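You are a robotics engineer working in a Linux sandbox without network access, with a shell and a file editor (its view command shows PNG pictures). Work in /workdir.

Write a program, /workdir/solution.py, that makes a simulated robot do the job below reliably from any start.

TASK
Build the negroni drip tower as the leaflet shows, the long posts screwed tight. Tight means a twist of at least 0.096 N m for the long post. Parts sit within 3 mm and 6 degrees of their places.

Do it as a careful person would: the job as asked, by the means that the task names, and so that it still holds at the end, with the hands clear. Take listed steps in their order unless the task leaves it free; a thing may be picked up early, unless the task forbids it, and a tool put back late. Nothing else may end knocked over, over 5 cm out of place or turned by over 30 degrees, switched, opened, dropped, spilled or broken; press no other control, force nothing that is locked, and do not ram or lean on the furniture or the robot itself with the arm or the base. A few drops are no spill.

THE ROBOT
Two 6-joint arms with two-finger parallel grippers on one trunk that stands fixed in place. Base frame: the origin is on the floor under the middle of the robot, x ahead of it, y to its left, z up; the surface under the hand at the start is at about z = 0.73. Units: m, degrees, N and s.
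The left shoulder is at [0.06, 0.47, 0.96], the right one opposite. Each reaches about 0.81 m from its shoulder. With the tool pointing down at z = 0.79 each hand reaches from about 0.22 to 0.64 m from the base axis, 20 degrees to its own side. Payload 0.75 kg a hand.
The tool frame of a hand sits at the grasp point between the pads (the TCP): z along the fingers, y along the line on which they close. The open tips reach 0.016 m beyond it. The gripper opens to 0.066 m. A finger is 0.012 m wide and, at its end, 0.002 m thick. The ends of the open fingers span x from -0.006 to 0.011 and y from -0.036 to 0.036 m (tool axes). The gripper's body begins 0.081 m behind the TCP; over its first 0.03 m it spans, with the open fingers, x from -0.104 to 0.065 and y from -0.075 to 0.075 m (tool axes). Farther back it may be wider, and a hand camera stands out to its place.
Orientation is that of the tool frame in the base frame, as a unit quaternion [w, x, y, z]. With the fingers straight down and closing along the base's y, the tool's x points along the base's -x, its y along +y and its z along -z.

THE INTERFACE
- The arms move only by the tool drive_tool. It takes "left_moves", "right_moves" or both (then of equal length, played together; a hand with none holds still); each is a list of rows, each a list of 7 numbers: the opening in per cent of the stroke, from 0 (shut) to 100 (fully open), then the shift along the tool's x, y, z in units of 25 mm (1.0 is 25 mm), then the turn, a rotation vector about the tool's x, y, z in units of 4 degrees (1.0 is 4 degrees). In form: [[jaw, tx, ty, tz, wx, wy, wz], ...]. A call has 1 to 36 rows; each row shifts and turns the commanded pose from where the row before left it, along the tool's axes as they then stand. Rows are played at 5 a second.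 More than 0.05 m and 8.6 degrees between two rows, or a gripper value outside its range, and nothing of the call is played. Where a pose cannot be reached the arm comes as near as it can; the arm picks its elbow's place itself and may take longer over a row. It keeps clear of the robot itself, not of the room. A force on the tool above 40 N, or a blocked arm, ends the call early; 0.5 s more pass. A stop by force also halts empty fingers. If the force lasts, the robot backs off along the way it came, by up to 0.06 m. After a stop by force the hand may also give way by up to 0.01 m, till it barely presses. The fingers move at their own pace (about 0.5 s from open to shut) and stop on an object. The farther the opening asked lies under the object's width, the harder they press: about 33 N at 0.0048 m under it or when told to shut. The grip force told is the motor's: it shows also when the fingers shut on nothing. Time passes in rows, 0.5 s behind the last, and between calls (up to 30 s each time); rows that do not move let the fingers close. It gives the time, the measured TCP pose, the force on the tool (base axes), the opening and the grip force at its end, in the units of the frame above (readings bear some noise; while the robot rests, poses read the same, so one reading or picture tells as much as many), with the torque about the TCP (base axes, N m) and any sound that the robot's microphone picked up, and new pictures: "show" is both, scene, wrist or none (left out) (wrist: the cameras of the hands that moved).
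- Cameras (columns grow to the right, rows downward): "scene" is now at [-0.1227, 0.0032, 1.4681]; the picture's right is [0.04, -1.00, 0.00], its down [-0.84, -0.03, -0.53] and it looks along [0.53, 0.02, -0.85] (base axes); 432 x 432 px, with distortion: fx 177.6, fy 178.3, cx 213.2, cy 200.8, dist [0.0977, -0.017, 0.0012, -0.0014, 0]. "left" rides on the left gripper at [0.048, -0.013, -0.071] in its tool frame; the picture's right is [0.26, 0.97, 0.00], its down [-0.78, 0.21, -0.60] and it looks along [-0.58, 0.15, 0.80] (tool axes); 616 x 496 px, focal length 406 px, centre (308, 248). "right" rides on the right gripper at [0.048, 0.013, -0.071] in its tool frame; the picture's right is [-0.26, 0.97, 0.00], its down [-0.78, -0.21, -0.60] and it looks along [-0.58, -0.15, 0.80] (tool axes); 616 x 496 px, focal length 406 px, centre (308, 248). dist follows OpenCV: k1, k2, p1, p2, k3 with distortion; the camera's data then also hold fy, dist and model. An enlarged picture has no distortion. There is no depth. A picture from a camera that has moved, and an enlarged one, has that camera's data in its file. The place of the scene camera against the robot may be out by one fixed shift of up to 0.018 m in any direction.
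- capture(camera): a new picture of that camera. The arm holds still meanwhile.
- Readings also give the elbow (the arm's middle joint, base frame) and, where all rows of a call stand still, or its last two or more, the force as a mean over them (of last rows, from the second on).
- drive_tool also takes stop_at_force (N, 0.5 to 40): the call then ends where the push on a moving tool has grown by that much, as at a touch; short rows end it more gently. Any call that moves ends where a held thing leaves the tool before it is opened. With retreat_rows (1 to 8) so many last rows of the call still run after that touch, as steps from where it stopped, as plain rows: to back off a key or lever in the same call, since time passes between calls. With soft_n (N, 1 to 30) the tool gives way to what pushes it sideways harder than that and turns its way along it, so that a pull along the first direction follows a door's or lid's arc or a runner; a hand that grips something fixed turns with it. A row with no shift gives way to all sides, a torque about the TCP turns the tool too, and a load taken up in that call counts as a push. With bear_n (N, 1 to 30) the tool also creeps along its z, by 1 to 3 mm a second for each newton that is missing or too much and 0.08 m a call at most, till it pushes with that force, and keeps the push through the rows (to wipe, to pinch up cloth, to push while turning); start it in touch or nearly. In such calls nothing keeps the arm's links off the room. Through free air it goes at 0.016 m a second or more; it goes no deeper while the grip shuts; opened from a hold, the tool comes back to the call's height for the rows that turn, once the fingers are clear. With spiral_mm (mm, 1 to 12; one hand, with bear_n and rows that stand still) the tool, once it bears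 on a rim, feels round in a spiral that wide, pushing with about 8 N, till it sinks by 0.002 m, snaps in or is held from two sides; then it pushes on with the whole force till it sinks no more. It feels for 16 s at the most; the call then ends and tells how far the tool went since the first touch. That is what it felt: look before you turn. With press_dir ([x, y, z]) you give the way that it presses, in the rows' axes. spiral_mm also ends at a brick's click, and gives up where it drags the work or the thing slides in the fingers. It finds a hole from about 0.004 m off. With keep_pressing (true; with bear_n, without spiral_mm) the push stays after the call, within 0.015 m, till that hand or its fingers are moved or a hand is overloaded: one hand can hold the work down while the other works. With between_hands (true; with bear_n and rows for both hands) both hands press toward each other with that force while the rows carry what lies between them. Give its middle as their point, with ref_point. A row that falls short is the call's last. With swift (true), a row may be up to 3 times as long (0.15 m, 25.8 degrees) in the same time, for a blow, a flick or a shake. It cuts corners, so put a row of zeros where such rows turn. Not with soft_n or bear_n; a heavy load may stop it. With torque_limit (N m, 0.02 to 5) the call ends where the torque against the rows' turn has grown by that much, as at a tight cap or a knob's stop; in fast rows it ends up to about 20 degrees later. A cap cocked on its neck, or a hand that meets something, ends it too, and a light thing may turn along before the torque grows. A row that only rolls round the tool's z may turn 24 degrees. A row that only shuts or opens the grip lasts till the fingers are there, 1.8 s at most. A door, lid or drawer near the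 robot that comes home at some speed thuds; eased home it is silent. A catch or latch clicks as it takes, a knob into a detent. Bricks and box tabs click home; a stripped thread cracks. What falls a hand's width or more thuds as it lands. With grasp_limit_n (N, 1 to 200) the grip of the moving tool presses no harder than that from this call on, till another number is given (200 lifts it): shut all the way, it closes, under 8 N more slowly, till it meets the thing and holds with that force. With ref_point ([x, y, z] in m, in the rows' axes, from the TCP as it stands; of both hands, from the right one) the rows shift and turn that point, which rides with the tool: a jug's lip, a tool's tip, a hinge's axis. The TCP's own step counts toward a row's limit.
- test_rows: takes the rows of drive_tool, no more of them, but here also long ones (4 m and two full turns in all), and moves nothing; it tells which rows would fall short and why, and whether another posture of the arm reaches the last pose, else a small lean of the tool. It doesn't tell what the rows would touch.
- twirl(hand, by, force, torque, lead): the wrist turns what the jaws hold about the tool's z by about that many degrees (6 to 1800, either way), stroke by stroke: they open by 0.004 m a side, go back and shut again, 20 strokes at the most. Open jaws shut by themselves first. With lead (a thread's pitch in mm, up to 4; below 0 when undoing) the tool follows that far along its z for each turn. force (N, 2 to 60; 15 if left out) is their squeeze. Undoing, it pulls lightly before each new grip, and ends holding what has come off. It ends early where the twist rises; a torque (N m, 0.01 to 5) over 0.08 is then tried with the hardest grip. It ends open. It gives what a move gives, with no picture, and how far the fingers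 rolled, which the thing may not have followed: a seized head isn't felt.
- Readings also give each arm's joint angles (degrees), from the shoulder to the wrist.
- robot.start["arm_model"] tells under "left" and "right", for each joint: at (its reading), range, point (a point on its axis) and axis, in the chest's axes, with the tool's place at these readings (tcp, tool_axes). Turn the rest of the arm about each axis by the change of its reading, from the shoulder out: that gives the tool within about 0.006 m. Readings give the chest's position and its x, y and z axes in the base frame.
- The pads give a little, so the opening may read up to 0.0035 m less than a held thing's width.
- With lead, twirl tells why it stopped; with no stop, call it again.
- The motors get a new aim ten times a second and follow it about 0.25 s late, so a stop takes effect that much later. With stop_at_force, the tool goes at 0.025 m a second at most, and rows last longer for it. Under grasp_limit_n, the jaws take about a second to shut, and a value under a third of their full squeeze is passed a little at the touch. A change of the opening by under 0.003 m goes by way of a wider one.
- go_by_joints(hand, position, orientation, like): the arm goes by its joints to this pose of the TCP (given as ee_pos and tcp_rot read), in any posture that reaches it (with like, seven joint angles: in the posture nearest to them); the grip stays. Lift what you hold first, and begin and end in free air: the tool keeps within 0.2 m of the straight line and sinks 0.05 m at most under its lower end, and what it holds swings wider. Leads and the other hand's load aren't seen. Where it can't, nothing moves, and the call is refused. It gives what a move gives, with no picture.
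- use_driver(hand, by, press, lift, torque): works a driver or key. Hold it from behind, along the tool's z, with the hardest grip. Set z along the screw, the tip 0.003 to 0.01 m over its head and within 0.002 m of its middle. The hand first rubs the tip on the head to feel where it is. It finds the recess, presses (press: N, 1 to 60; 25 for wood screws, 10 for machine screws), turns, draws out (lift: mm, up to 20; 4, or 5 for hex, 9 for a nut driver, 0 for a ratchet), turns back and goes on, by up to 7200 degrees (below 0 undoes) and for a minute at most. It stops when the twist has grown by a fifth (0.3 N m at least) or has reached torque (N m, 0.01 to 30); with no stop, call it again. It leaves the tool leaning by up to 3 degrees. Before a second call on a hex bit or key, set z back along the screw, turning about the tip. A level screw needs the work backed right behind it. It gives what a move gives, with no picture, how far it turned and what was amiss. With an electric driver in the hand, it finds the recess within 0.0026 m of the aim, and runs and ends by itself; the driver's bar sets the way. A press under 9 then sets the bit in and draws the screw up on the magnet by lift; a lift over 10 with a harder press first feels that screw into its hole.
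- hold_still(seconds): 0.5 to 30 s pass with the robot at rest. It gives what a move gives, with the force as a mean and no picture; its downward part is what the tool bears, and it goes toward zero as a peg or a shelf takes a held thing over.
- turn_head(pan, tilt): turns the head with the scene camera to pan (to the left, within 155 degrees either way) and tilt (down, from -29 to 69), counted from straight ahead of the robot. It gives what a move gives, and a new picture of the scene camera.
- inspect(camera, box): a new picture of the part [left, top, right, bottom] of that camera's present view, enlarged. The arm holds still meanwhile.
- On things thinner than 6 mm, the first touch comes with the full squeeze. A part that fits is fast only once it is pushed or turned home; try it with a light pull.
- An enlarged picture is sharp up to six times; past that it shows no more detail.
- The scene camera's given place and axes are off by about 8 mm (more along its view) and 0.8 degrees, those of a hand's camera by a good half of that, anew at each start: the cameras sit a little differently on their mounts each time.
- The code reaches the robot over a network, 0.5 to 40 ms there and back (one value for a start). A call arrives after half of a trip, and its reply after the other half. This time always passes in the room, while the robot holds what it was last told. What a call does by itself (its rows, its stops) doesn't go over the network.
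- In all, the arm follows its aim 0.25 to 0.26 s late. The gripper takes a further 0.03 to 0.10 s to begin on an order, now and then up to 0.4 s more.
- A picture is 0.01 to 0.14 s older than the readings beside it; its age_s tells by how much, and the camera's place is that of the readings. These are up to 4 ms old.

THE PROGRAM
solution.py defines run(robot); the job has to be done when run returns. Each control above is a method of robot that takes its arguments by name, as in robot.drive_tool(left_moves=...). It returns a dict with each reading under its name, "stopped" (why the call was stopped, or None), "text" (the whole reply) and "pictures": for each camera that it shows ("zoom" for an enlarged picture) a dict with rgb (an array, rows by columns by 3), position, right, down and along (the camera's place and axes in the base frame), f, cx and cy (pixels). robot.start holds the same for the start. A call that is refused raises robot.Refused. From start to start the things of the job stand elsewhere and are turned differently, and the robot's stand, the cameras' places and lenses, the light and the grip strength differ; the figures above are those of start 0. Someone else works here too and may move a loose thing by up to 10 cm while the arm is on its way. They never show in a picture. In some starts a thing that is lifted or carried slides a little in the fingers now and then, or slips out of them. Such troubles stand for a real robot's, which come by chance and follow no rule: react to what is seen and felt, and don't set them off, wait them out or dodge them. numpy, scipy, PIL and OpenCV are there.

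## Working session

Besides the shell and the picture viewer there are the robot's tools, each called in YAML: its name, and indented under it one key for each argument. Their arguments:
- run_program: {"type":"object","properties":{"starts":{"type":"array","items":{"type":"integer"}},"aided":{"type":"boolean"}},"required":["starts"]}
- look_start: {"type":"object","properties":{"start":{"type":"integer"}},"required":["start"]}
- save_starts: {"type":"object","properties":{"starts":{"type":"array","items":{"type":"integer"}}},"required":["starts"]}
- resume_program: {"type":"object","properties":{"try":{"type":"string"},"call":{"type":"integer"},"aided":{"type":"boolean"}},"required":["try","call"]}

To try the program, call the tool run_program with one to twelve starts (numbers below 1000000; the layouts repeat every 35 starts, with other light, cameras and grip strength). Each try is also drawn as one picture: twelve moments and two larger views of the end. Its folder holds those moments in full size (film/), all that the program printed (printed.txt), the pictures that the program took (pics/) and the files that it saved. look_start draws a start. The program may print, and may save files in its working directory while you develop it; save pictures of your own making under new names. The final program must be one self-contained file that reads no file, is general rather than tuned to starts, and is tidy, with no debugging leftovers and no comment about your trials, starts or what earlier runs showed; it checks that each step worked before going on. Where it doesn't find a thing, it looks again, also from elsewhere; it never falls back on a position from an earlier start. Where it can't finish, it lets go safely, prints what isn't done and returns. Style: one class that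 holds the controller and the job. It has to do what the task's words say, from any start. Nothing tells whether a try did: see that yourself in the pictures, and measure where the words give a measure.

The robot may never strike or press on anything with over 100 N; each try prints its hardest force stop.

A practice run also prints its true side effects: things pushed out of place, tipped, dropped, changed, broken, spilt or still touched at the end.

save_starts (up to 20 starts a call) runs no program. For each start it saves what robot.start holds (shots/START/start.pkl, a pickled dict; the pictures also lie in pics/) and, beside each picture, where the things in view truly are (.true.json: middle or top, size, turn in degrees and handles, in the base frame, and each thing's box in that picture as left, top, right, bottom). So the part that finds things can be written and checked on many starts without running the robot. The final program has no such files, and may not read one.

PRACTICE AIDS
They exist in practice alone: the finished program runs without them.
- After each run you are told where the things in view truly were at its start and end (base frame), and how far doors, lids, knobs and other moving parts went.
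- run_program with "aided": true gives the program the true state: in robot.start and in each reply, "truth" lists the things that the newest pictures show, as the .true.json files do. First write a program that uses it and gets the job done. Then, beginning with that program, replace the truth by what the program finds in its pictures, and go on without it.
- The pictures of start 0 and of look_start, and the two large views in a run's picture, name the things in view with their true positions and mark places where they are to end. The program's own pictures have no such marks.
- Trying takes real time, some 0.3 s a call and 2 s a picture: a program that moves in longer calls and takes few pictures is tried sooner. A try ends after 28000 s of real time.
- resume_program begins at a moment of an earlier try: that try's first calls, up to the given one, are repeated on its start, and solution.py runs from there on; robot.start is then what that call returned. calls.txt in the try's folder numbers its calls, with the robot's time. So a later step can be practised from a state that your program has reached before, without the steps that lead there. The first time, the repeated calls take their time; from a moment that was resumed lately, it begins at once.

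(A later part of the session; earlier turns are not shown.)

```bash
cd /workdir && cat src/a_geometry.py
```

```text
"""Builds the negroni drip tower.

Lengths are in millimetres and angles in radians unless a name says otherwise.
Poses are 4 x 4 matrices. One Kalman filter holds the errors of the arms and
cameras together with the poses of all things; it is fed by fitting the outlines
of the known shapes to the pictures.
"""
import itertools
from copy import copy
from types import SimpleNamespace as Record

import cv2
import numpy as np
from scipy.linalg import block_diag
from scipy.spatial import ConvexHull
from scipy.spatial.transform import Rotation

DEG = np.pi / 180
TABLE = 730.0
SIDE = {"left": -1, "right": 1}
OTHER = {"left": "right", "right": "left"}
UP = np.array([0.0, 0.0, 1.0])
WORKSPACE = np.array([*itertools.product((190, 820), (-690, 560), (TABLE, TABLE + 60)), (880, 0, TABLE + 280)])
EDGE, BRIGHT_LINE, DARK_LINE = range(3)
LINE_WIDTH, CLOSE_UP, TILE = 1.5, 2.3, 0.22
BACK, LIFT, HOVER = 58.0, 36.0, 22.0
IN_HAND = [0.3 * DEG, 1.0 * DEG, 0.3 * DEG, 0.8, 0.25, 0.8]
SLID = [0.6 * DEG, 11 * DEG, 0.6 * DEG, 3.0, 0.3, 3.5]
CREPT, PUSHED = [0, 0, 0.3 * DEG, 0.5, 0.5, 0], [0, 0, 3 * DEG, 7, 7, 0]
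JITTER = [0.06 * DEG] * 3 + [0.2] * 3
MODEL_ERROR = [0.1 * DEG] * 3 + [0.12] * 3


# ---------------------------------------------------------------- geometry

def pose(rotation=np.eye(3), position=(0, 0, 0)):
    result = np.eye(4)
    result[:3, :3], result[:3, 3] = rotation, position
    return result


def shift(x=0.0, y=0.0, z=0.0):
    return pose(position=(x, y, z))


def turn(axis, angle):
    """A rotation about the x, y or z axis (0, 1, 2)."""
    i, j = (axis + 1) % 3, (axis + 2) % 3
    result = np.eye(4)
    result[i, i] = result[j, j] = np.cos(angle)
    result[j, i] = np.sin(angle)
    result[i, j] = -result[j, i]
    return result


def nudge(vector):
    """The pose given by a rotation vector and a shift."""
    return pose(cv2.Rodrigues(np.asarray(vector[:3], float))[0], vector[3:])


def inverse(frame):
    return pose(frame[:3, :3].T, -frame[:3, :3].T @ frame[:3, 3])


def apply(frame, points):
    return np.asarray(points) @ frame[:3, :3].T + frame[:3, 3]


def adjoint(frame):
    """Turns a small nudge in this frame's axes into a twist of the world."""
    rotation, (x, y, z) = frame[:3, :3], frame[:3, 3]
    result = np.zeros((6, 6))
    result[:3, :3] = result[3:, 3:] = rotation
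    result[3:, :3] = np.array([[0, -z, y], [z, 0, -x], [-y, x, 0]]) @ rotation
    return result


def rotation_between(a, b):
    """The rotation vector, in world axes, that takes pose a to pose b."""
    return Rotation.from_matrix(b[:3, :3] @ a[:3, :3].T).as_rotvec()


def between(a, b, part):
    step = Rotation.from_rotvec(rotation_between(a, b) * part).as_matrix()
    return pose(step @ a[:3, :3], a[:3, 3] + part * (b[:3, 3] - a[:3, 3]))


def norm(vectors):
    return np.linalg.norm(vectors, axis=-1)


def unit(vectors):
    return vectors / np.maximum(norm(vectors), 1e-9)[..., None]


def wrap(angle, period=2 * np.pi):
    return (angle + period / 2) % period - period / 2


def yaw_of(frame):
    return np.arctan2(frame[1, 0], frame[0, 0])


def tilt_of(frame):
    return np.arccos(np.clip(frame[2, 2], -1, 1))


def cloud(points):
    """Points with the ball that holds them."""
    centre = (points.min(0) + points.max(0)) / 2
    return Record(points=points, centre=centre, radius=norm(points - centre).max())


def hull(points):
    """A convex body: its corners, their ball and its bounding planes."""
    points = np.array(points, float)
    outside = ConvexHull(points)
    body = cloud(points[outside.vertices])
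    body.planes = np.unique(outside.equations.round(4), axis=0)
    return body


def surround(clouds):
    return Record(clouds=clouds, centres=np.array([c.centre for c in clouds]), radii=np.array([c.radius for c in clouds]))


def body_gaps(body, frame, around):
    """Distances from a convex body at this pose to the clouds near it; the first is the least."""
    near = norm(around.centres - apply(frame, body.centre)) < around.radii + body.radius + 60
    normals = body.planes[:, :3] @ frame[:3, :3].T
    limits = (body.planes[:, 3] - normals @ frame[:3, 3])[:, None]
    return sorted((normals @ around.clouds[n].points.T + limits).max(0).min() for n in np.flatnonzero(near)) or [99.0]


def cuboid(xs, ys, zs):
    return hull(list(itertools.product(xs, ys, zs)))


# ---------------------------------------------------------------- the arms

REACH = 199.7
SHOULDER = {hand: shift(60, -470 * side, 960) for hand, side in SIDE.items()}
JOINT_LOW = np.array([-100, -95, 24, -115, 14, -168]) * DEG
JOINT_HIGH = np.array([100, 68, 165, 115, 120, 168]) * DEG
PARKED = np.array([-5, -21, 114, 0, 87, 0]) * DEG
LEVERS = np.array([520, 520, 400, 150, 210, 100])
OPEN = 66.0
PAD_X, PAD_TIP = 3.5, 16.0
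FINGERS = [hull([(x, side * y, z) for z, xs, ys in ((16, (-2, 9), (0, 2)), (-35, (-22, 23), (3, 24.5)),
                                                    (-50, (-27, 28), (5, 28)), (-72, (-19, 20), (7, 29)))
                 for x in xs for y in ys]) for side in (-1, 1)]
HAND = [hull([(x, y, z) for z, xs in ((-71, (-19, 20)), (-81, (-30, 30)), (-114, (-30, 30))) for x in xs for y in (-76, 76)]),
        cuboid((-104, -30), (-25, 25), (-140, -79)), cuboid((30, 63), (-28, 28), (-100, -66)),
        cuboid((-32, 32), (-38, 38), (-215, -114))]
FOREARM = cuboid((-32, 32), (-42, 42), (-25, 325))
UPPER_ARM = cuboid((-35, 90), (-50, 50), (0, 335))
PLATE_FRONT, PLATE_TOP = 180.0, 835.0
PLATE = cuboid((-100, PLATE_FRONT), (-600, 600), (790, PLATE_TOP))
CAMERA_ON_HAND = {hand: turn(2, side * 14.85 * DEG) @ shift(49.7, 0, -71) @ turn(1, -36.64 * DEG) @ turn(2, np.pi / 2)
                  for hand, side in SIDE.items()}


def links(hand, q):
    """The frames behind each of the six joints; the last is the tool's."""
    side = SIDE[hand]
    steps = (SHOULDER[hand] @ turn(2, side * q[0]), turn(1, q[1]), shift(60, 0, 300) @ turn(1, q[2]),
             shift(z=300) @ turn(2, side * q[3]), turn(1, q[4]), shift(z=REACH) @ turn(2, side * q[5]))
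    return list(itertools.accumulate(steps, np.matmul))


def joints_for(hand, tool):
    """Joint angles, elbow up, that come as near to this tool pose as the arm's length allows."""
    side = SIDE[hand]
    wrist = tool[:3, 3] - REACH * tool[:3, 2] - SHOULDER[hand][:3, 3]
    upper, lower, crank = np.hypot(60, 300), 300.0, np.arctan2(60, 300)
    bend = np.arccos(np.clip((wrist @ wrist - upper ** 2 - lower ** 2) / (2 * upper * lower), -1, 1))
    bearing = np.arctan2(wrist[1], wrist[0])
    line = np.arctan2(np.hypot(wrist[0], wrist[1]), wrist[2])
    shoulder = line - np.arctan2(lower * np.sin(bend), upper + lower * np.cos(bend)) - crank
    rest = (turn(2, bearing) @ turn(1, shoulder + bend + crank)).T @ tool
    return np.array([side * bearing, shoulder, bend + crank, side * np.arctan2(rest[1, 2], rest[0, 2]),
                     np.arccos(np.clip(rest[2, 2], -1, 1)), side * np.arctan2(rest[2, 1], -rest[2, 0])])


def from_shoulder(hand, points):
    """The level distance and the bearing of points from an arm's shoulder."""
    x, y, _ = (points - SHOULDER[hand][:3, 3]).T
    return np.hypot(x, y), np.arctan2(y, x)


def joint_lag(q):
    """How far each joint comes to rest from its command after moving down (first row) or up."""
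    reach = 306 * np.sin(q[1] + 0.2) + 300 * np.sin(q[1] + q[2]) + 50 * np.sin(q[1] + q[2] + q[4])
    return np.array([[0.12, 0.0043 * reach - 0.15, 0.95, 0.24, 0.3, 0.08],
                     [-0.13, 0.0006 * reach - 0.03, 0.03, -0.2, -0.24, -0.1]]) * DEG


def joint_room(q):
    """How far the nearest joint is from the end of its usable range."""
    return min((q - JOINT_LOW).min(), (JOINT_HIGH - q).min())


def opening_for(width):
    return min(width + 15, OPEN)


# ---------------------------------------------------------------- shapes

GRID = 0.25


def turned(profile, creases=(), bands=(), rims=(), shoulder=(), frame=np.eye(4)):
    """A solid of revolution with its visible circles (radius, height).

    Glass has painted bands, rims that show from afar as dark lines on the near side or all round,
    and perhaps a shoulder whose contour shows from above.
    """
    profile = np.array(profile, float)
    radius, height = profile.max(0)
    section = np.vstack([profile, profile[::-1] * (-1, 1)])
    filled = np.zeros((int((height + 16) / GRID), int((radius + 16) / GRID)), np.uint8)
    cv2.fillPoly(filled, [np.round((section + 8) / GRID).astype(np.int32)], 1)
    field = (cv2.distanceTransform(1 - filled, cv2.DIST_L2, 3) - cv2.distanceTransform(filled, cv2.DIST_L2, 3)) * GRID
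    return Record(round=True, profile=profile, creases=creases, bands=bands, rims=rims, shoulder=shoulder,
                  field=field, frame=frame)


def board(length, width, height, holes=(), frame=np.eye(4)):
    """A box lying along x, with holes (x, radius, chamfer) along its middle line."""
    return Record(round=False, size=np.array([length, width, height], float), holes=holes, bands=(), frame=frame)


def ring(radius, height, step, x=0.0):
    angles = np.linspace(0, 2 * np.pi, max(10, int(2 * np.pi * radius / step)), endpoint=False)
    cos, sin = np.cos(angles), np.sin(angles)
    return np.c_[x + radius * cos, radius * sin, 0 * cos + height], np.c_[-sin, cos, 0 * cos]


def stroke(start, end, step):
    start, end = np.array(start, float), np.array(end, float)
    count = max(1, int(norm(end - start) / step))
    parts = (np.arange(count)[:, None] + 0.5) / count
    return start + parts * (end - start), np.tile(unit(end - start), (count, 1))


def turned_edges(piece, eye, step, close):
    """Yields points, tangents and the look of the piece's edges, as seen from the eye."""
    profile, glass = piece.profile, bool(piece.bands)
    normals = unit(np.diff(profile, axis=0)[:, ::-1] * (1, -1))
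    distance, bearing = np.hypot(eye[0], eye[1]), np.arctan2(eye[1], eye[0])

    def facing(normal, points):
        outward = unit(points * (1, 1, 0))
        return ((normal[0] * outward + normal[1] * UP) * unit(eye - points)).sum(1)

    def near_side(radius, height, whole=False):
        points, tangents = ring(radius, height, step)
        near = (facing((1, 0), points) > 0) | whole
        return points[near], tangents[near]

    side_on = eye[2] - profile[:, 1].max() / 2 < 0.45 * distance
    end_on = distance - profile[:, 0].max() < 0.24 * (eye[2] - 30)
    for radius, height in () if end_on and piece.shoulder else piece.bands:
        for depth in (0, 2) if close else (1.0 if side_on else 0.5,):
            yield *near_side(radius, height - depth), EDGE if close else BRIGHT_LINE
    for radius, height, whole in piece.rims if not close else ():
        yield *near_side(radius, height, whole and not side_on), DARK_LINE
    for radius, height in piece.creases if close or not glass else ():
        yield *ring(radius, height, step), EDGE
    for k, ((r0, z0), (r1, z1), normal) in enumerate(zip(profile, profile[1:], normals)):
        if r0 > 0 and not glass and (r0, z0) not in piece.creases or end_on and (r0, z0) in piece.shoulder:
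            points, tangents = ring(r0, z0, step)
            outline = facing(normals[k - 1], points) * facing(normal, points) < 0
            yield points[outline], tangents[outline], EDGE
        if normal[0] > 0.3 and z1 - z0 > 2.5 and (not glass or side_on or close and z1 > 25):
            cosine = (r0 - normal[1] / normal[0] * (eye[2] - z0)) / max(distance, 1e-6)
            spacing = step * (1.5 if glass and not side_on else 0.7)
            for angle in bearing + np.arccos(cosine) * np.array([-1, 1]) if abs(cosine) < 1 else ():
                cos, sin = np.cos(angle), np.sin(angle)
                yield *stroke((r0 * cos, r0 * sin, z0), (r1 * cos, r1 * sin, z1), spacing), EDGE


def board_edges(piece, eye, step, close):
    length, width, height = piece.size
    corners = np.array([(1, 1), (-1, 1), (-1, -1), (1, -1)]) * (length / 2, width / 2)
    seen = [eye[1] > width / 2, eye[0] < -length / 2, eye[1] < -width / 2, eye[0] > length / 2]
    for k in range(4):
        a, b = corners[k], corners[(k + 1) % 4]
        yield *stroke((*a, height), (*b, height), step * min(1, 1.5 * norm(b - a) / length)), EDGE
        if seen[k]:
            yield *stroke((*a, 0), (*b, 0), 2 * step), EDGE
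        if seen[k] != seen[k - 1]:
            yield *stroke((*a, 0), (*a, height), step), EDGE
    for x, radius, chamfer in piece.holes if eye[2] > height else ():
        yield *ring(radius + chamfer, height, step * (1.6 if radius > 15 else 0.5 if close else 0.7), x), EDGE


def distance_to(piece, points):
    """Signed distance from points (in the piece's frame) to the piece; only small values are exact."""
    if piece.round:
        rows, columns = piece.field.shape
        row = np.clip((points[..., 2] + 8) / GRID + 0.5, 0, rows - 1).astype(int)
        column = np.minimum((np.hypot(points[..., 0], points[..., 1]) + 8) / GRID + 0.5, columns - 1).astype(int)
        return piece.field[row, column]
    result = (np.abs(points - (0, 0, piece.size[2] / 2)) - piece.size / 2).max(-1)
    for x, radius, _ in piece.holes:
        result = np.maximum(result, radius - np.hypot(points[..., 0] - x, points[..., 1]))
    return result


def skin(piece, step=5.0):
    """Points spread over the piece's outside."""
    if piece.round:
        top = int(piece.profile[:, 1].argmax()) + 2
        outer = piece.profile[:top]
        levels = [a + t * (b - a) for a, b in zip(outer, outer[1:])
                  for t in np.linspace(0, 1, int(norm(b - a) / step) + 1, endpoint=False)] + [outer[-1]]
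        points = np.vstack([ring(radius, height, step)[0] for radius, height in levels])
    else:
        spacing = step * (1.4 if piece.size.max() < 260 else 3)
        axes = [np.linspace(0, 1, int(size / spacing) + 2) for size in piece.size]
        grid = np.array(list(itertools.product(*axes)))
        points = (grid[((grid == 0) | (grid == 1)).any(1)] - (0.5, 0.5, 0)) * piece.size
    return apply(piece.frame, points)


def leanings(profile):
    """The tilts at which a turned thing can lie: those of the long edges of its section's hull."""
    section = np.vstack([profile, profile * (-1, 1)])
    corners = section[ConvexHull(section).vertices]
    edges = np.roll(corners, -1, axis=0) - corners
    return sorted(np.arctan2(dz, dr) for dr, dz in edges if dz >= 0 and np.hypot(dr, dz) > 12 and (dz > 0 or dr < 0))


def shape(material, *pieces, grips=()):
    """A thing's shape. A grip is (width, lowest height for the fingertips, top of the gripped band)."""
    result, first = cloud(np.vstack([skin(piece) for piece in pieces])), pieces[0]
    result.pieces, result.grips, result.height = pieces, grips, result.points[:, 2].max()
    result.material, result.round, result.glass = material, first.round, material == "glass"
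    result.leanings = leanings(first.profile) if first.round else []
    result.size_error = 0.2 / (grips[0][0] if grips else 2 * result.radius)
    local = apply(inverse(first.frame), result.points)
    face = result.points if first.round else result.points[(local[:, 2] > first.size[2] - 0.1)
                                                           & (distance_to(first, local - UP) < 0)]
    if material == "steel":
        face = np.vstack([ring(radius, result.height - sunk, 4)[0] for radius, sunk in ((24, 0), (9, 7), (4, 7))])
    if material == "paper":
        face = face[face[:, 2] < 60]
    result.level = face[:, 2].mean()
    result.inside = (face + 0.15 * (face.mean(0) - face))[np.random.default_rng(0).permutation(len(face))[:60]]
    result.body = hull(np.vstack([ring(1.05 * r, z, 99)[0] for r, z in first.profile]) if first.round else result.points)
    return result


def resting(form, tilt, yaw):
    """The pose of a thing that rests on the plane z = 0 with its middle over the origin."""
    frame = turn(2, yaw) @ turn(1, -tilt)
    return shift(*-apply(frame, form.centre)[:2], -apply(frame, form.points)[:, 2].min()) @ frame


# Ranges of brightness and of the two colour differences, counted from those of the table.
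MATERIALS = {
    "table": [((-1.2, -0.14, -0.14), (0.5, 0.12, 0.12))],
    "paper": [((0.05, 0.2, -0.1), (1.2, 0.45, 0.14))],
    "china": [((0.35, 0.2, -0.12), (1.5, 0.42, 0.12))],
    "steel": [((-0.25, 0.3, -0.05), (0.55, 0.5, 0.18)), ((-0.35, 0.92, 0.55), (0.4, 1.5, 1.2))],
    "pale wood": [((-0.05, 0.55, 0.38), (0.7, 0.76, 0.7))],
    "dark wood": [((-1.3, 0.68, 0.25), (-0.08, 1.02, 0.7))],
    "brass": [((-1.3, 0.2, 0.65), (0.2, 0.75, 1.7)), ((-1.6, 0.75, 1.0), (0.0, 1.4, 1.9))],
    "copper": [((-1.8, 0.9, 0.55), (-0.3, 2.4, 1.2))],
}

SPAN = 66.0
SHAPES = {
    "base": shape("dark wood", board(200, 120, 26, [(-SPAN, 4.2, 0.6), (0, 28, 0.5), (SPAN, 4.2, 0.6)])),
    "dark shelf": shape("dark wood", board(168, 54, 10, [(-SPAN, 5.5, 0.7), (0, 18, 0.7), (SPAN, 5.5, 0.7)]),
                        grips=[(54, -3, 10)]),
    "pale shelf": shape("pale wood", board(168, 54, 10, [(-SPAN, 5.5, 0.7), (0, 7, 0.7), (SPAN, 5.5, 0.7)]),
                        grips=[(54, -3, 10)]),
    "long post": shape("dark wood", turned(
        [(0, 0), (4, 0), (4, 12), (10.3, 12), (10.3, 124), (5, 124), (5, 147.5), (3, 150), (0, 150)],
        [(10.3, 12), (10.3, 124), (3, 150)]), grips=[(20.6, 88, 124)]),
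    "short post": shape("dark wood", turned(
        [(0, 16), (5, 16), (5, 0), (10.3, 0), (10.3, 76), (5, 76), (5, 95.5), (3, 98), (0, 98)],
        [(10.3, 0), (10.3, 17), (10.3, 76), (3, 98)]), grips=[(20.6, 24, 60)]),
    "finial": shape("brass", turned(
        [(0, 13), (5, 13), (5, 0), (9, 0), (9, 19.5), (6.7, 24), (3, 26), (0, 26)], [(9, 0)]), grips=[(18, 4, 19.5)]),
    "funnel": shape("copper", turned(
        [(0, 0), (8, 0), (8, 16), (15.5, 16), (15.5, 31.5), (15, 32), (12.5, 32), (12.5, 20), (5, 18), (5, 5), (0, 5)],
        [(15.5, 31.5), (12.5, 32), (5, 18)]), grips=[(31, 18, 31.5)]),
    "basket": shape("steel", turned(
        [(0, 0), (20, 0), (20, 27), (23.7, 27), (23.7, 36.5), (23.2, 37), (17.5, 37), (16, 35.5), (16, 28), (0, 28)],
        [(23.7, 36.5), (17.5, 37)]), grips=[(47.4, 29.5, 36.5)]),
    "spreader": shape("china", turned(
        [(0, 0), (15.5, 0), (15.5, 6), (23.5, 6), (23.5, 14), (22.5, 15), (0, 15)], [(23.5, 14)]), grips=[(47, 8, 14)]),
    "valve": shape("brass", turned(
        [(0, 0), (3, 0), (6.5, 6), (6.5, 20), (14.7, 20), (14.7, 42.3), (14, 43), (12.5, 43), (10.5, 41), (10.5, 30), (0, 30)],
        [(14.7, 42.3), (10.5, 41)]), turned(
        [(0, 0), (2, 0), (2, 7), (4.3, 7), (4.3, 10.3), (0, 10.3)], [(4.3, 10.3)],
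        frame=shift(14.5, 0, 24) @ turn(1, np.pi / 2)), grips=[(29.4, 30, 42)]),
    "lid": shape("dark wood", turned(
        [(0, 0), (23.5, 0), (23.5, 6), (27.7, 6), (27.7, 11), (26.7, 12), (7, 12), (7, 24.5), (5.5, 26), (0, 26)],
        [(27.7, 11), (7, 12), (7, 24.5)]), grips=[(14, 14.5, 24.5)]),
    "flask": shape("glass", turned(
        [(0, 0), (27, 0), (27, 40), (24, 48), (12, 56), (12, 66), (9, 66), (0, 60)], [(12, 66), (9.5, 66)],
        [(27.2, 17.6), (27.2, 27.6), (27.2, 37.6)], [(10.5, 66, True)], [(27, 0), (27, 40), (24, 48)]),
        grips=[(54, 16, 40), (24, 57, 66)]),
    "chamber": shape("glass", turned(
        [(0, 0), (17.5, 0), (17.5, 21), (24, 21), (24, 57), (21, 57), (21, 22), (0, 22)], [(24, 57), (21, 57)],
        [(24.2, 34.5), (24.2, 46.5)], [(22.5, 57, True), (23.5, 23, False), (17, 23, True)]), grips=[(48, 33, 57)]),
    "reservoir": shape("glass", turned(
        [(0, 0), (10, 0), (10, 13), (27, 24), (27, 61), (24, 61), (24, 25), (0, 15)], [(27, 61), (24, 61)],
        [(27.2, 34.5), (27.2, 43.5), (27.2, 52.5)], [(25.5, 61, True), (26.5, 25, False)]), grips=[(54, 34, 61)]),
    "rack": shape("pale wood", board(230, 60, 22)),
    "long block": shape("pale wood", board(240, 70, 28, [(-85, 8.5, 0), (-10, 18, 0), (75, 10.5, 0)])),
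    "small block": shape("pale wood", board(60, 60, 28, [(0, 8, 0)])),
    "shelf rest": shape("pale wood", *(board(14, 168, 14, frame=shift(x)) for x in (-40, 40)), board(66, 14, 8)),
    "leaflet": shape("paper", board(424, 304, 4, frame=turn(0, 60 * DEG) @ shift(y=152))),
}

# The leaflet's steps: each part with its seat on the base (x, z), and how deep it goes in.
SEATS = {"long post 1": (-SPAN, 20, 6), "long post 2": (SPAN, 20, 6), "flask": (0, 20, 6), "funnel": (0, 70, 16),
         "dark shelf": (0, 138, 26), "chamber": (0, 127, 21), "basket": (0, 157, 27), "spreader": (0, 188, 6),
         "short post 1": (-SPAN, 148, 16), "short post 2": (SPAN, 148, 16), "pale shelf": (0, 224, 22),
         "finial 1": (-SPAN, 234, 12), "finial 2": (SPAN, 234, 12), "valve": (0, 215, 19), "reservoir": (0, 244, 13),
         "lid": (0, 297.5, 7)}
SCREWED_HOME, RAIL, RECESS = 14.0, 14.0, 20.0
STROKE, SNUG, TIGHT = 300 * DEG, 0.1, 0.14
AWKWARD, MOST_TROUBLES = 15.0, 14
SHELVES = ("dark shelf", "pale shelf")
RACKED = {"long post 1": (-90, 10), "long post 2": (-30, 10), "short post 1": (30, 22), "short post 2": (90, 22)}
SHAPES["full rack"] = shape("pale wood", *SHAPES["rack"].pieces, *(
    Record(**vars(SHAPES[name[:-2]].pieces[0]) | {"frame": shift(x, 0, z)}) for name, (x, z) in RACKED.items()))
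FIXTURES = ("leaflet", "rack", "shelf rest", "long block", "small block")
TIPPY, ON_VALVE = ("reservoir", "valve", "funnel"), ("reservoir", "lid")
```

```bash
cd /workdir && cat src/g_job.py src/z_run.py
```

```text
    # ------------------------------------------------------------ the job

    def place(self, name, goal):
        """Sets a held thing into its goal and lets go of it. Gives the view after that."""
        hand = self.things[name].parent
        seat = self.hover(name, goal)
        for attempt in range(7):
            aside = 1.6 * (attempt > 1) * np.array([np.cos(2.4 * attempt), np.sin(2.4 * attempt)])
            swing = (8 if self.things[name].shape.round else 0.8) * DEG * (attempt > 0 or name not in ON_VALVE)
            height = self.lower(name, goal, seat, aside, swing)
            if height < (3 if goal.parent else 4):
                if not goal.parent:
                    seat[:2, 3] = self.where(name)[:2, 3]
                self.release(hand, goal.parent, seat)
                return self.hand_view(hand)
            self.slide(hand, shift(z=goal.depth + 16 - height) @ self.where(hand), free=False)
        raise Failure(f"the {name} does not go into its place")

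    def set_aside(self, name, goal):
        """Sets a held thing on the table and makes sure how it lies."""
        view = self.place(name, goal)
        self.doubt(name, [1 * DEG, 1 * DEG, 4 * DEG, 2, 2, 0.3])
        if (self.study(view, [name])[name] or 0.0) < 0.7 or tilt_of(self.where(name)) > 15 * DEG:
            self.examine(name)
        if self.things[name].lost:
            self.miss(name)

    def relocate(self, name, worth=np.inf):
        """Moves a part to a free spot, if that and its step from there cost less than this. Gives whether it did."""
        for other in self.resting_on(name):
            self.relocate(other)
        cost, goal = self.plan_relocation(name)
        if cost >= worth:
            return False
        plan = self.plan_move(name, self.where(name), goal)
        self.pick(name, plan)
        self.set_aside(name, goal)
        return True

    def push(self, name):
        """Pushes a part that cannot be gripped to a handier place. Gives whether there was a way to."""
        plan, before = self.plan_push(name), self.where(name)
        if plan:
            self.park(OTHER[plan.hand])
            self.arms[plan.hand].jaw = plan.jaw
            self.travel(plan.hand, self.joints_at(plan.hand, plan.tool @ shift(z=-BACK)))
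            self.look_before(plan.hand, name)
            tool = shift(*(self.where(name) - before)[:3, 3] * (1, 1, 0)) @ plan.tool
            self.slide(plan.hand, tool, pace=8)
            self.settle(plan.hand, tool, tolerance=1.0, tries=2)
            self.set_jaw(plan.hand, 0 if plan.pinch else plan.jaw)
            self.slide(plan.hand, shift(*plan.way + 2 * plan.pinch * UP) @ tool, pace=4, free=False)
            self.put(name, shift(*plan.way) @ self.where(name), np.zeros(6))
            self.set_jaw(plan.hand, plan.jaw)
            self.slide(plan.hand, self.where(plan.hand) @ shift(z=-BACK), free=False)
            self.lose(name)
            self.survey()
        return plan is not None

    def free_up(self, name):
        """Moves away the nearest loose neighbour that can be moved. Gives whether there was one."""
        loose = [other for other in self.waiting() if other not in (name, *SHELVES, *RACKED)]
        gaps = {other: self.nearness(name, self.where(name), [other]) for other in loose}
        return any(self.relocate(other) for other in sorted(loose, key=gaps.get) if gaps[other] < 70)

    def plan_hook(self):
        """The hand, and its tool pose against the base's position, that drags the base to its site most easily.

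        Pulling is easier than pushing, under which the soft arm leans on the base.
        """
        base, best = self.where("base"), (np.inf, None, None)
        for hand in SIDE:
            around = self.surroundings(hand, but=["base"], parked=True)
            distance, bearing = from_shoulder(hand, base[:3, 3])
            pushing = np.clip(from_shoulder(hand, self.site[:3, 3])[0] - distance, 0, 20) / 2
            for lean, swing, roll in itertools.product((0, 10, 20, 30, 38, 45), (0, -15, 15, -30, 30), (0, 90, -90, 180)):
                if lean <= (45, 10, 25)[abs(roll) // 90] and (lean or not swing) and (abs(roll) != 90 or not lean):
                    hook = (turn(2, bearing + swing * DEG) @ shift(z=RECESS + 5 * np.sin(lean * DEG))
                            @ turn(1, np.pi - lean * DEG) @ turn(2, roll * DEG) @ shift(-PAD_X, 0, -PAD_TIP))
                    stops = [self.strain(hand, shift(*between(base, self.site, part)[:3, 3]) @ hook, LIFT)
                             for part in np.linspace(0, 1, 5)]
                    cost = pushing + (lean / 28) ** 2 + sum(strain for strain, _ in stops) / 3
                    if cost < best[0]:
                        cost += sum(self.crowding(hand, readings, 52, around) for _, readings in stops) / 3
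                        best = min(best, (cost, hand, hook), key=lambda option: option[0])
        if best[1] is None:
            raise Failure("the base cannot be dragged")
        return best[1:]

    def drag(self):
        """Spreads the fingers in the base's recess and pulls the base to its site."""
        hand, hook = self.plan_hook()
        arm = self.arms[hand]

        def tool(height):
            return shift(*self.where("base")[:3, 3] + height * UP) @ hook

        self.park(OTHER[hand])
        arm.jaw = 40
        self.travel(hand, self.joints_at(hand, tool(45)))
        self.look_before(hand, "base")
        self.slide(hand, tool(12), pace=6)
        self.settle(hand, tool(11), tolerance=1.2)
        aim = tool(-3)
        self.slide(hand, aim, pace=3, free=False)
        self.set_jaw(hand, OPEN)
        start, share = self.where(hand)[:3, 3], 1.0
        way = self.site[:3, 3] - self.where("base")[:3, 3]
        relief = np.clip(from_shoulder(hand, start + way)[0] - from_shoulder(hand, start)[0] + 8, 0, 14)
        aim = shift(z=relief) @ aim
        try:
            for _ in range(4 if arm.gap < 60 else 0):
                rest = (start + way - self.where(hand)[:3, 3]) * (1, 1, 0)
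                if norm(rest) > 4:
                    aim, last = shift(*share * rest) @ aim, aim
                    self.follow(hand, self.line(hand, last, aim, 8), free=False)
                    share = 0.8
            self.follow(hand, [arm.q], free=False)
        except Failure:
            self.set_jaw(hand, 40)
            self.renew_command(hand)
        moved = (self.where(hand)[:3, 3] - start) * (1, 1, 0)
        self.put("base", shift(*moved) @ self.where("base"), [0, 0, 6 * DEG, 4, 4, 0])
        self.set_jaw(hand, 40)
        self.slide(hand, shift(z=55) @ self.where(hand), free=False)
        view = self.look_at(self.where("base")[None, :3, 3], lambda way: way[2], "base", 290)
        if (self.observe(view, ["base"])["base"] or 0.0) < 0.42:
            self.miss("base")

    def bring_base(self):
        """Brings the base to where both arms can work on it, moving aside what is in its way."""
        self.choose_site()
        for near_enough in (12, 15, 20):
            if norm(self.site[:3, 3] - self.where("base")[:3, 3]) > near_enough:
                for name in self.in_the_way(self.site, self.clouds(self.waiting())):
                    if not (self.relocate(name) or self.free_up(name) and self.relocate(name)):
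                        raise Failure(f"the {name} cannot be moved out of the base's way")
                self.drag()
        self.site = self.where("base")

    def look_ahead(self, names):
        """Moves those of the parts that the growing tower would put out of reach. Gives those still awkward."""
        awkward = []
        for name in [name for name in self.waiting() if name in names]:
            cost = self.cost_later(name, self.where(name))
            if cost > AWKWARD and name not in (*SHELVES, *RACKED) and not self.relocate(name, worth=cost - 6):
                awkward += [name] if cost == np.inf else []
        return awkward

    def misfit(self, name):
        """How far a part is from its seat; 1 is as much as will do."""
        x, z, _ = SEATS[name]
        error = inverse(self.where("base") @ shift(x, 0, z)) @ self.where(name)
        yaw = (wrap(yaw_of(error) - 90 * DEG * self.label_side) if name == "valve"
               else 0 if self.things[name].shape.round else wrap(yaw_of(error), np.pi))
        loose = 3 if self.things[name].kind == "long post" else 1
        return max(norm(error[:2, 3]) / 2.5, abs(error[2, 3]) / 2.5 / loose, tilt_of(error) / (4 * DEG) / loose,
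                   abs(yaw) / (4 * DEG))

    def check_seat(self, name, view=None):
        """Makes sure that a part sits in its seat, with a new look where the given view leaves a doubt."""
        thing, (x, z, _) = self.things[name], SEATS[name]
        spin = 4 * DEG if name == "valve" else 0
        for attempt in range(5):
            yaw = yaw_of(inverse(self.where("base")) @ self.where(name))
            seat = shift(x, 0, z) @ turn(2, yaw if thing.shape.round else yaw - wrap(yaw, np.pi))
            self.put(name, seat, [1.5 * DEG, 1.5 * DEG, spin, 0.8, 0.8, 2.0], "base")
            if view is None:
                facing = self.where(name)[:3, 0] * (name == "valve")
                view = self.look_at(apply(self.where(name), thing.shape.inside[:12]),
                                    lambda way: 0.5 * way @ facing - abs(way[2] - 0.75), name)
            seen = (self.check_tower(view)[name] or 0.0) >= 0.42
            if name == "valve" and attempt:
                self.find_knob(view, gain=4)
            if (name != "valve" or self.knob_score(view) > 2.5) and (attempt or seen and self.misfit(name) < 1):
                break
            view = None
        if not seen:
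            self.miss(name)
        if self.misfit(name) >= 1 and thing.reseated < 3:
            thing.reseated += 1
            self.put(name, self.where(name), [1 * DEG, 1 * DEG, spin, 1, 1, 1])
        else:
            self.put(name, seat, [0.3 * DEG, 0.3 * DEG, spin / 2, 0.4, 0.4, 0.2], "base")

    def install(self, name):
        """Takes a part to its seat, after moving what hinders that."""
        for other in self.resting_on(name):
            self.relocate(other)
        for _ in range(6):
            plan = self.plan_move(name, self.where(name), self.seat_of(name))
            if plan:
                self.pick(name, plan)
                return self.check_seat(name, self.place(name, self.seat_of(name)))
            if not (self.relocate(name) or self.push(name) or self.free_up(name)):
                break
        raise Failure(f"there is no way to bring the {name} to its place")

    def roll(self, hand, angle, pace, **options):
        """Turns the wrist, clockwise seen from above and sinking a little. Gives the twist that it then bears."""
        arm = self.arms[hand]
        angles = np.linspace(0, angle, int(abs(angle) / pace) + 2)[1:]
        self.drive(hand, [shift(z=-0.4 * part) @ arm.command @ turn(2, part) for part in angles], **options)
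        return -arm.torque @ arm.read[:3, 2]

    def screw_in(self, name):
        """Turns a long post in strokes till it is snug, then on till the pads slip with well over the twist asked for."""
        x = SEATS[name][0]
        hand = self.screwing_hand(self.where("base"), x)[1]
        if hand is None:
            raise Failure(f"the {name} is out of reach")
        arm, snug = self.arms[hand], False

        def height_left():
            self.doubt(name, [0.4 * DEG, 0.4 * DEG, 0, 0.2, 0.2, 1.5], pivot=(x, 0, RECESS))
            self.doubt("base", [0, 0, 1 * DEG, 1, 1, 0])
            self.check_tower(self.hand_view(hand))
            return self.grasp_of(name)[2, 3] - SCREWED_HOME

        self.park(OTHER[hand])
        arm.jaw = 38
        self.travel(hand, self.joints_at(hand, self.over_post(hand, self.where("base"), x) @ shift(z=-BACK)))
        for count in range(16):
            height_left()
            tool = self.over_post(hand, self.where("base"), x)
            if count == 0:
                self.slide(hand, tool, pace=8)
            self.settle(hand, tool, tolerance=0.9, tries=3)
            self.set_jaw(hand, 0)
            if arm.gap < 14:
                self.miss(name)
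            if snug:
                twist = np.mean([self.roll(hand, 10 * DEG, 12 * DEG) for _ in range(3)])
                snug = twist > 0.7 * SNUG
            else:
                self.roll(hand, STROKE, 15 * DEG, torque_limit=SNUG)
                twist, snug = 0.0, not arm.exact
            if arm.gap < 14:
                raise Failure(f"the {name} has left the fingers")
            self.set_jaw(hand, 38)
            if not arm.exact:
                self.renew_command(hand)
            if twist > TIGHT and height_left() < 2.5:
                self.put(name, shift(x, 0, SCREWED_HOME), [0.1 * DEG, 0.1 * DEG, 0, 0.15, 0.15, 0.15], "base")
                self.things[name].tight = True
                self.slide(hand, self.where(hand) @ shift(z=-BACK), free=False)
                return
            self.roll(hand, -SIDE[hand] * arm.q[5] - STROKE / 2, 23 * DEG)
        raise Failure(f"the {name} does not get tight")

    def undone(self):
        return [name for name in SEATS if self.things[name].parent != "base"
                or self.things[name].kind == "long post" and not self.things[name].tight]

    def work(self):
        """Does all that is still to do."""
        if self.label_side is None:
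            self.find_label()
        for name in self.waiting()[:1]:
            if self.misfit(name) < 2.5:
                self.check_seat(name)
        if len(self.waiting()) == len(SEATS):
            self.bring_base()
        self.site, awkward = self.where("base"), self.waiting()
        while self.undone():
            name = self.undone()[0]
            awkward = self.look_ahead(awkward)
            if name in self.waiting():
                self.install(name)
            else:
                self.screw_in(name)

    def put_down(self, name):
        """Sets a held thing down on the table, upright if it can be."""
        form, hand = self.things[name].shape, self.things[name].parent
        around, grasp = self.surroundings(hand), inverse(self.grasp_of(name))
        for tilt in (0, *form.leanings):
            for spot in self.free_spots(name):
                frames = [shift(*spot) @ resting(form, tilt, yaw * DEG) for yaw in range(0, 360, 15)]
                goal = Record(parent=None, depth=0, frames=frames)
                if self.plan_place(hand, self.arms[hand].width, grasp, goal, around)[0] < 30:
                    return self.set_aside(name, goal)
        raise Failure(f"there is no place to put the {name} down")

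    def withdraw(self):
        """After a trouble: sees what the hands still hold, sets it down and gets them clear."""
        self.take(self.robot.hold_still(seconds=0.5))
        for hand, arm in self.arms.items():
            if arm.held and arm.gap < arm.width - 6:
                self.lose(arm.held)
                arm.held = None
            if np.abs(arm.q - PARKED).max() > 4 * DEG:
                self.renew_command(hand)
                if not arm.held:
                    self.set_jaw(hand, arm.gap + (12 if arm.gap < arm.jaw + 3 else 16))
                tool = self.where(hand)
                away = shift(z=LIFT) @ tool if arm.held else tool @ shift(z=-BACK)
                if self.gaps(hand, arm.q, arm.gap, self.surroundings(hand), self.load(hand)).min() < 10:
                    self.slide(hand, away, pace=7, free=False)
            if arm.held:
                self.put_down(arm.held)
            self.park(hand)

    def build(self):
        """Does the job, taking stock anew after each trouble and at the end."""
        trouble = None
        for _ in range(MOST_TROUBLES):
            try:
                self.withdraw()
                self.survey()
                if not self.undone():
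                    self.withdraw()
                    print("The tower is built.")
                    return
                self.work()
            except (Failure, self.robot.Refused) as error:
                trouble = error
        try:
            self.withdraw()
        except (Failure, self.robot.Refused) as error:
            print("The hands are not clear:", error)
        print(f"Not done: {', '.join(self.undone())} ({trouble})")


def run(robot):
    TowerBuilder(robot).build()
```

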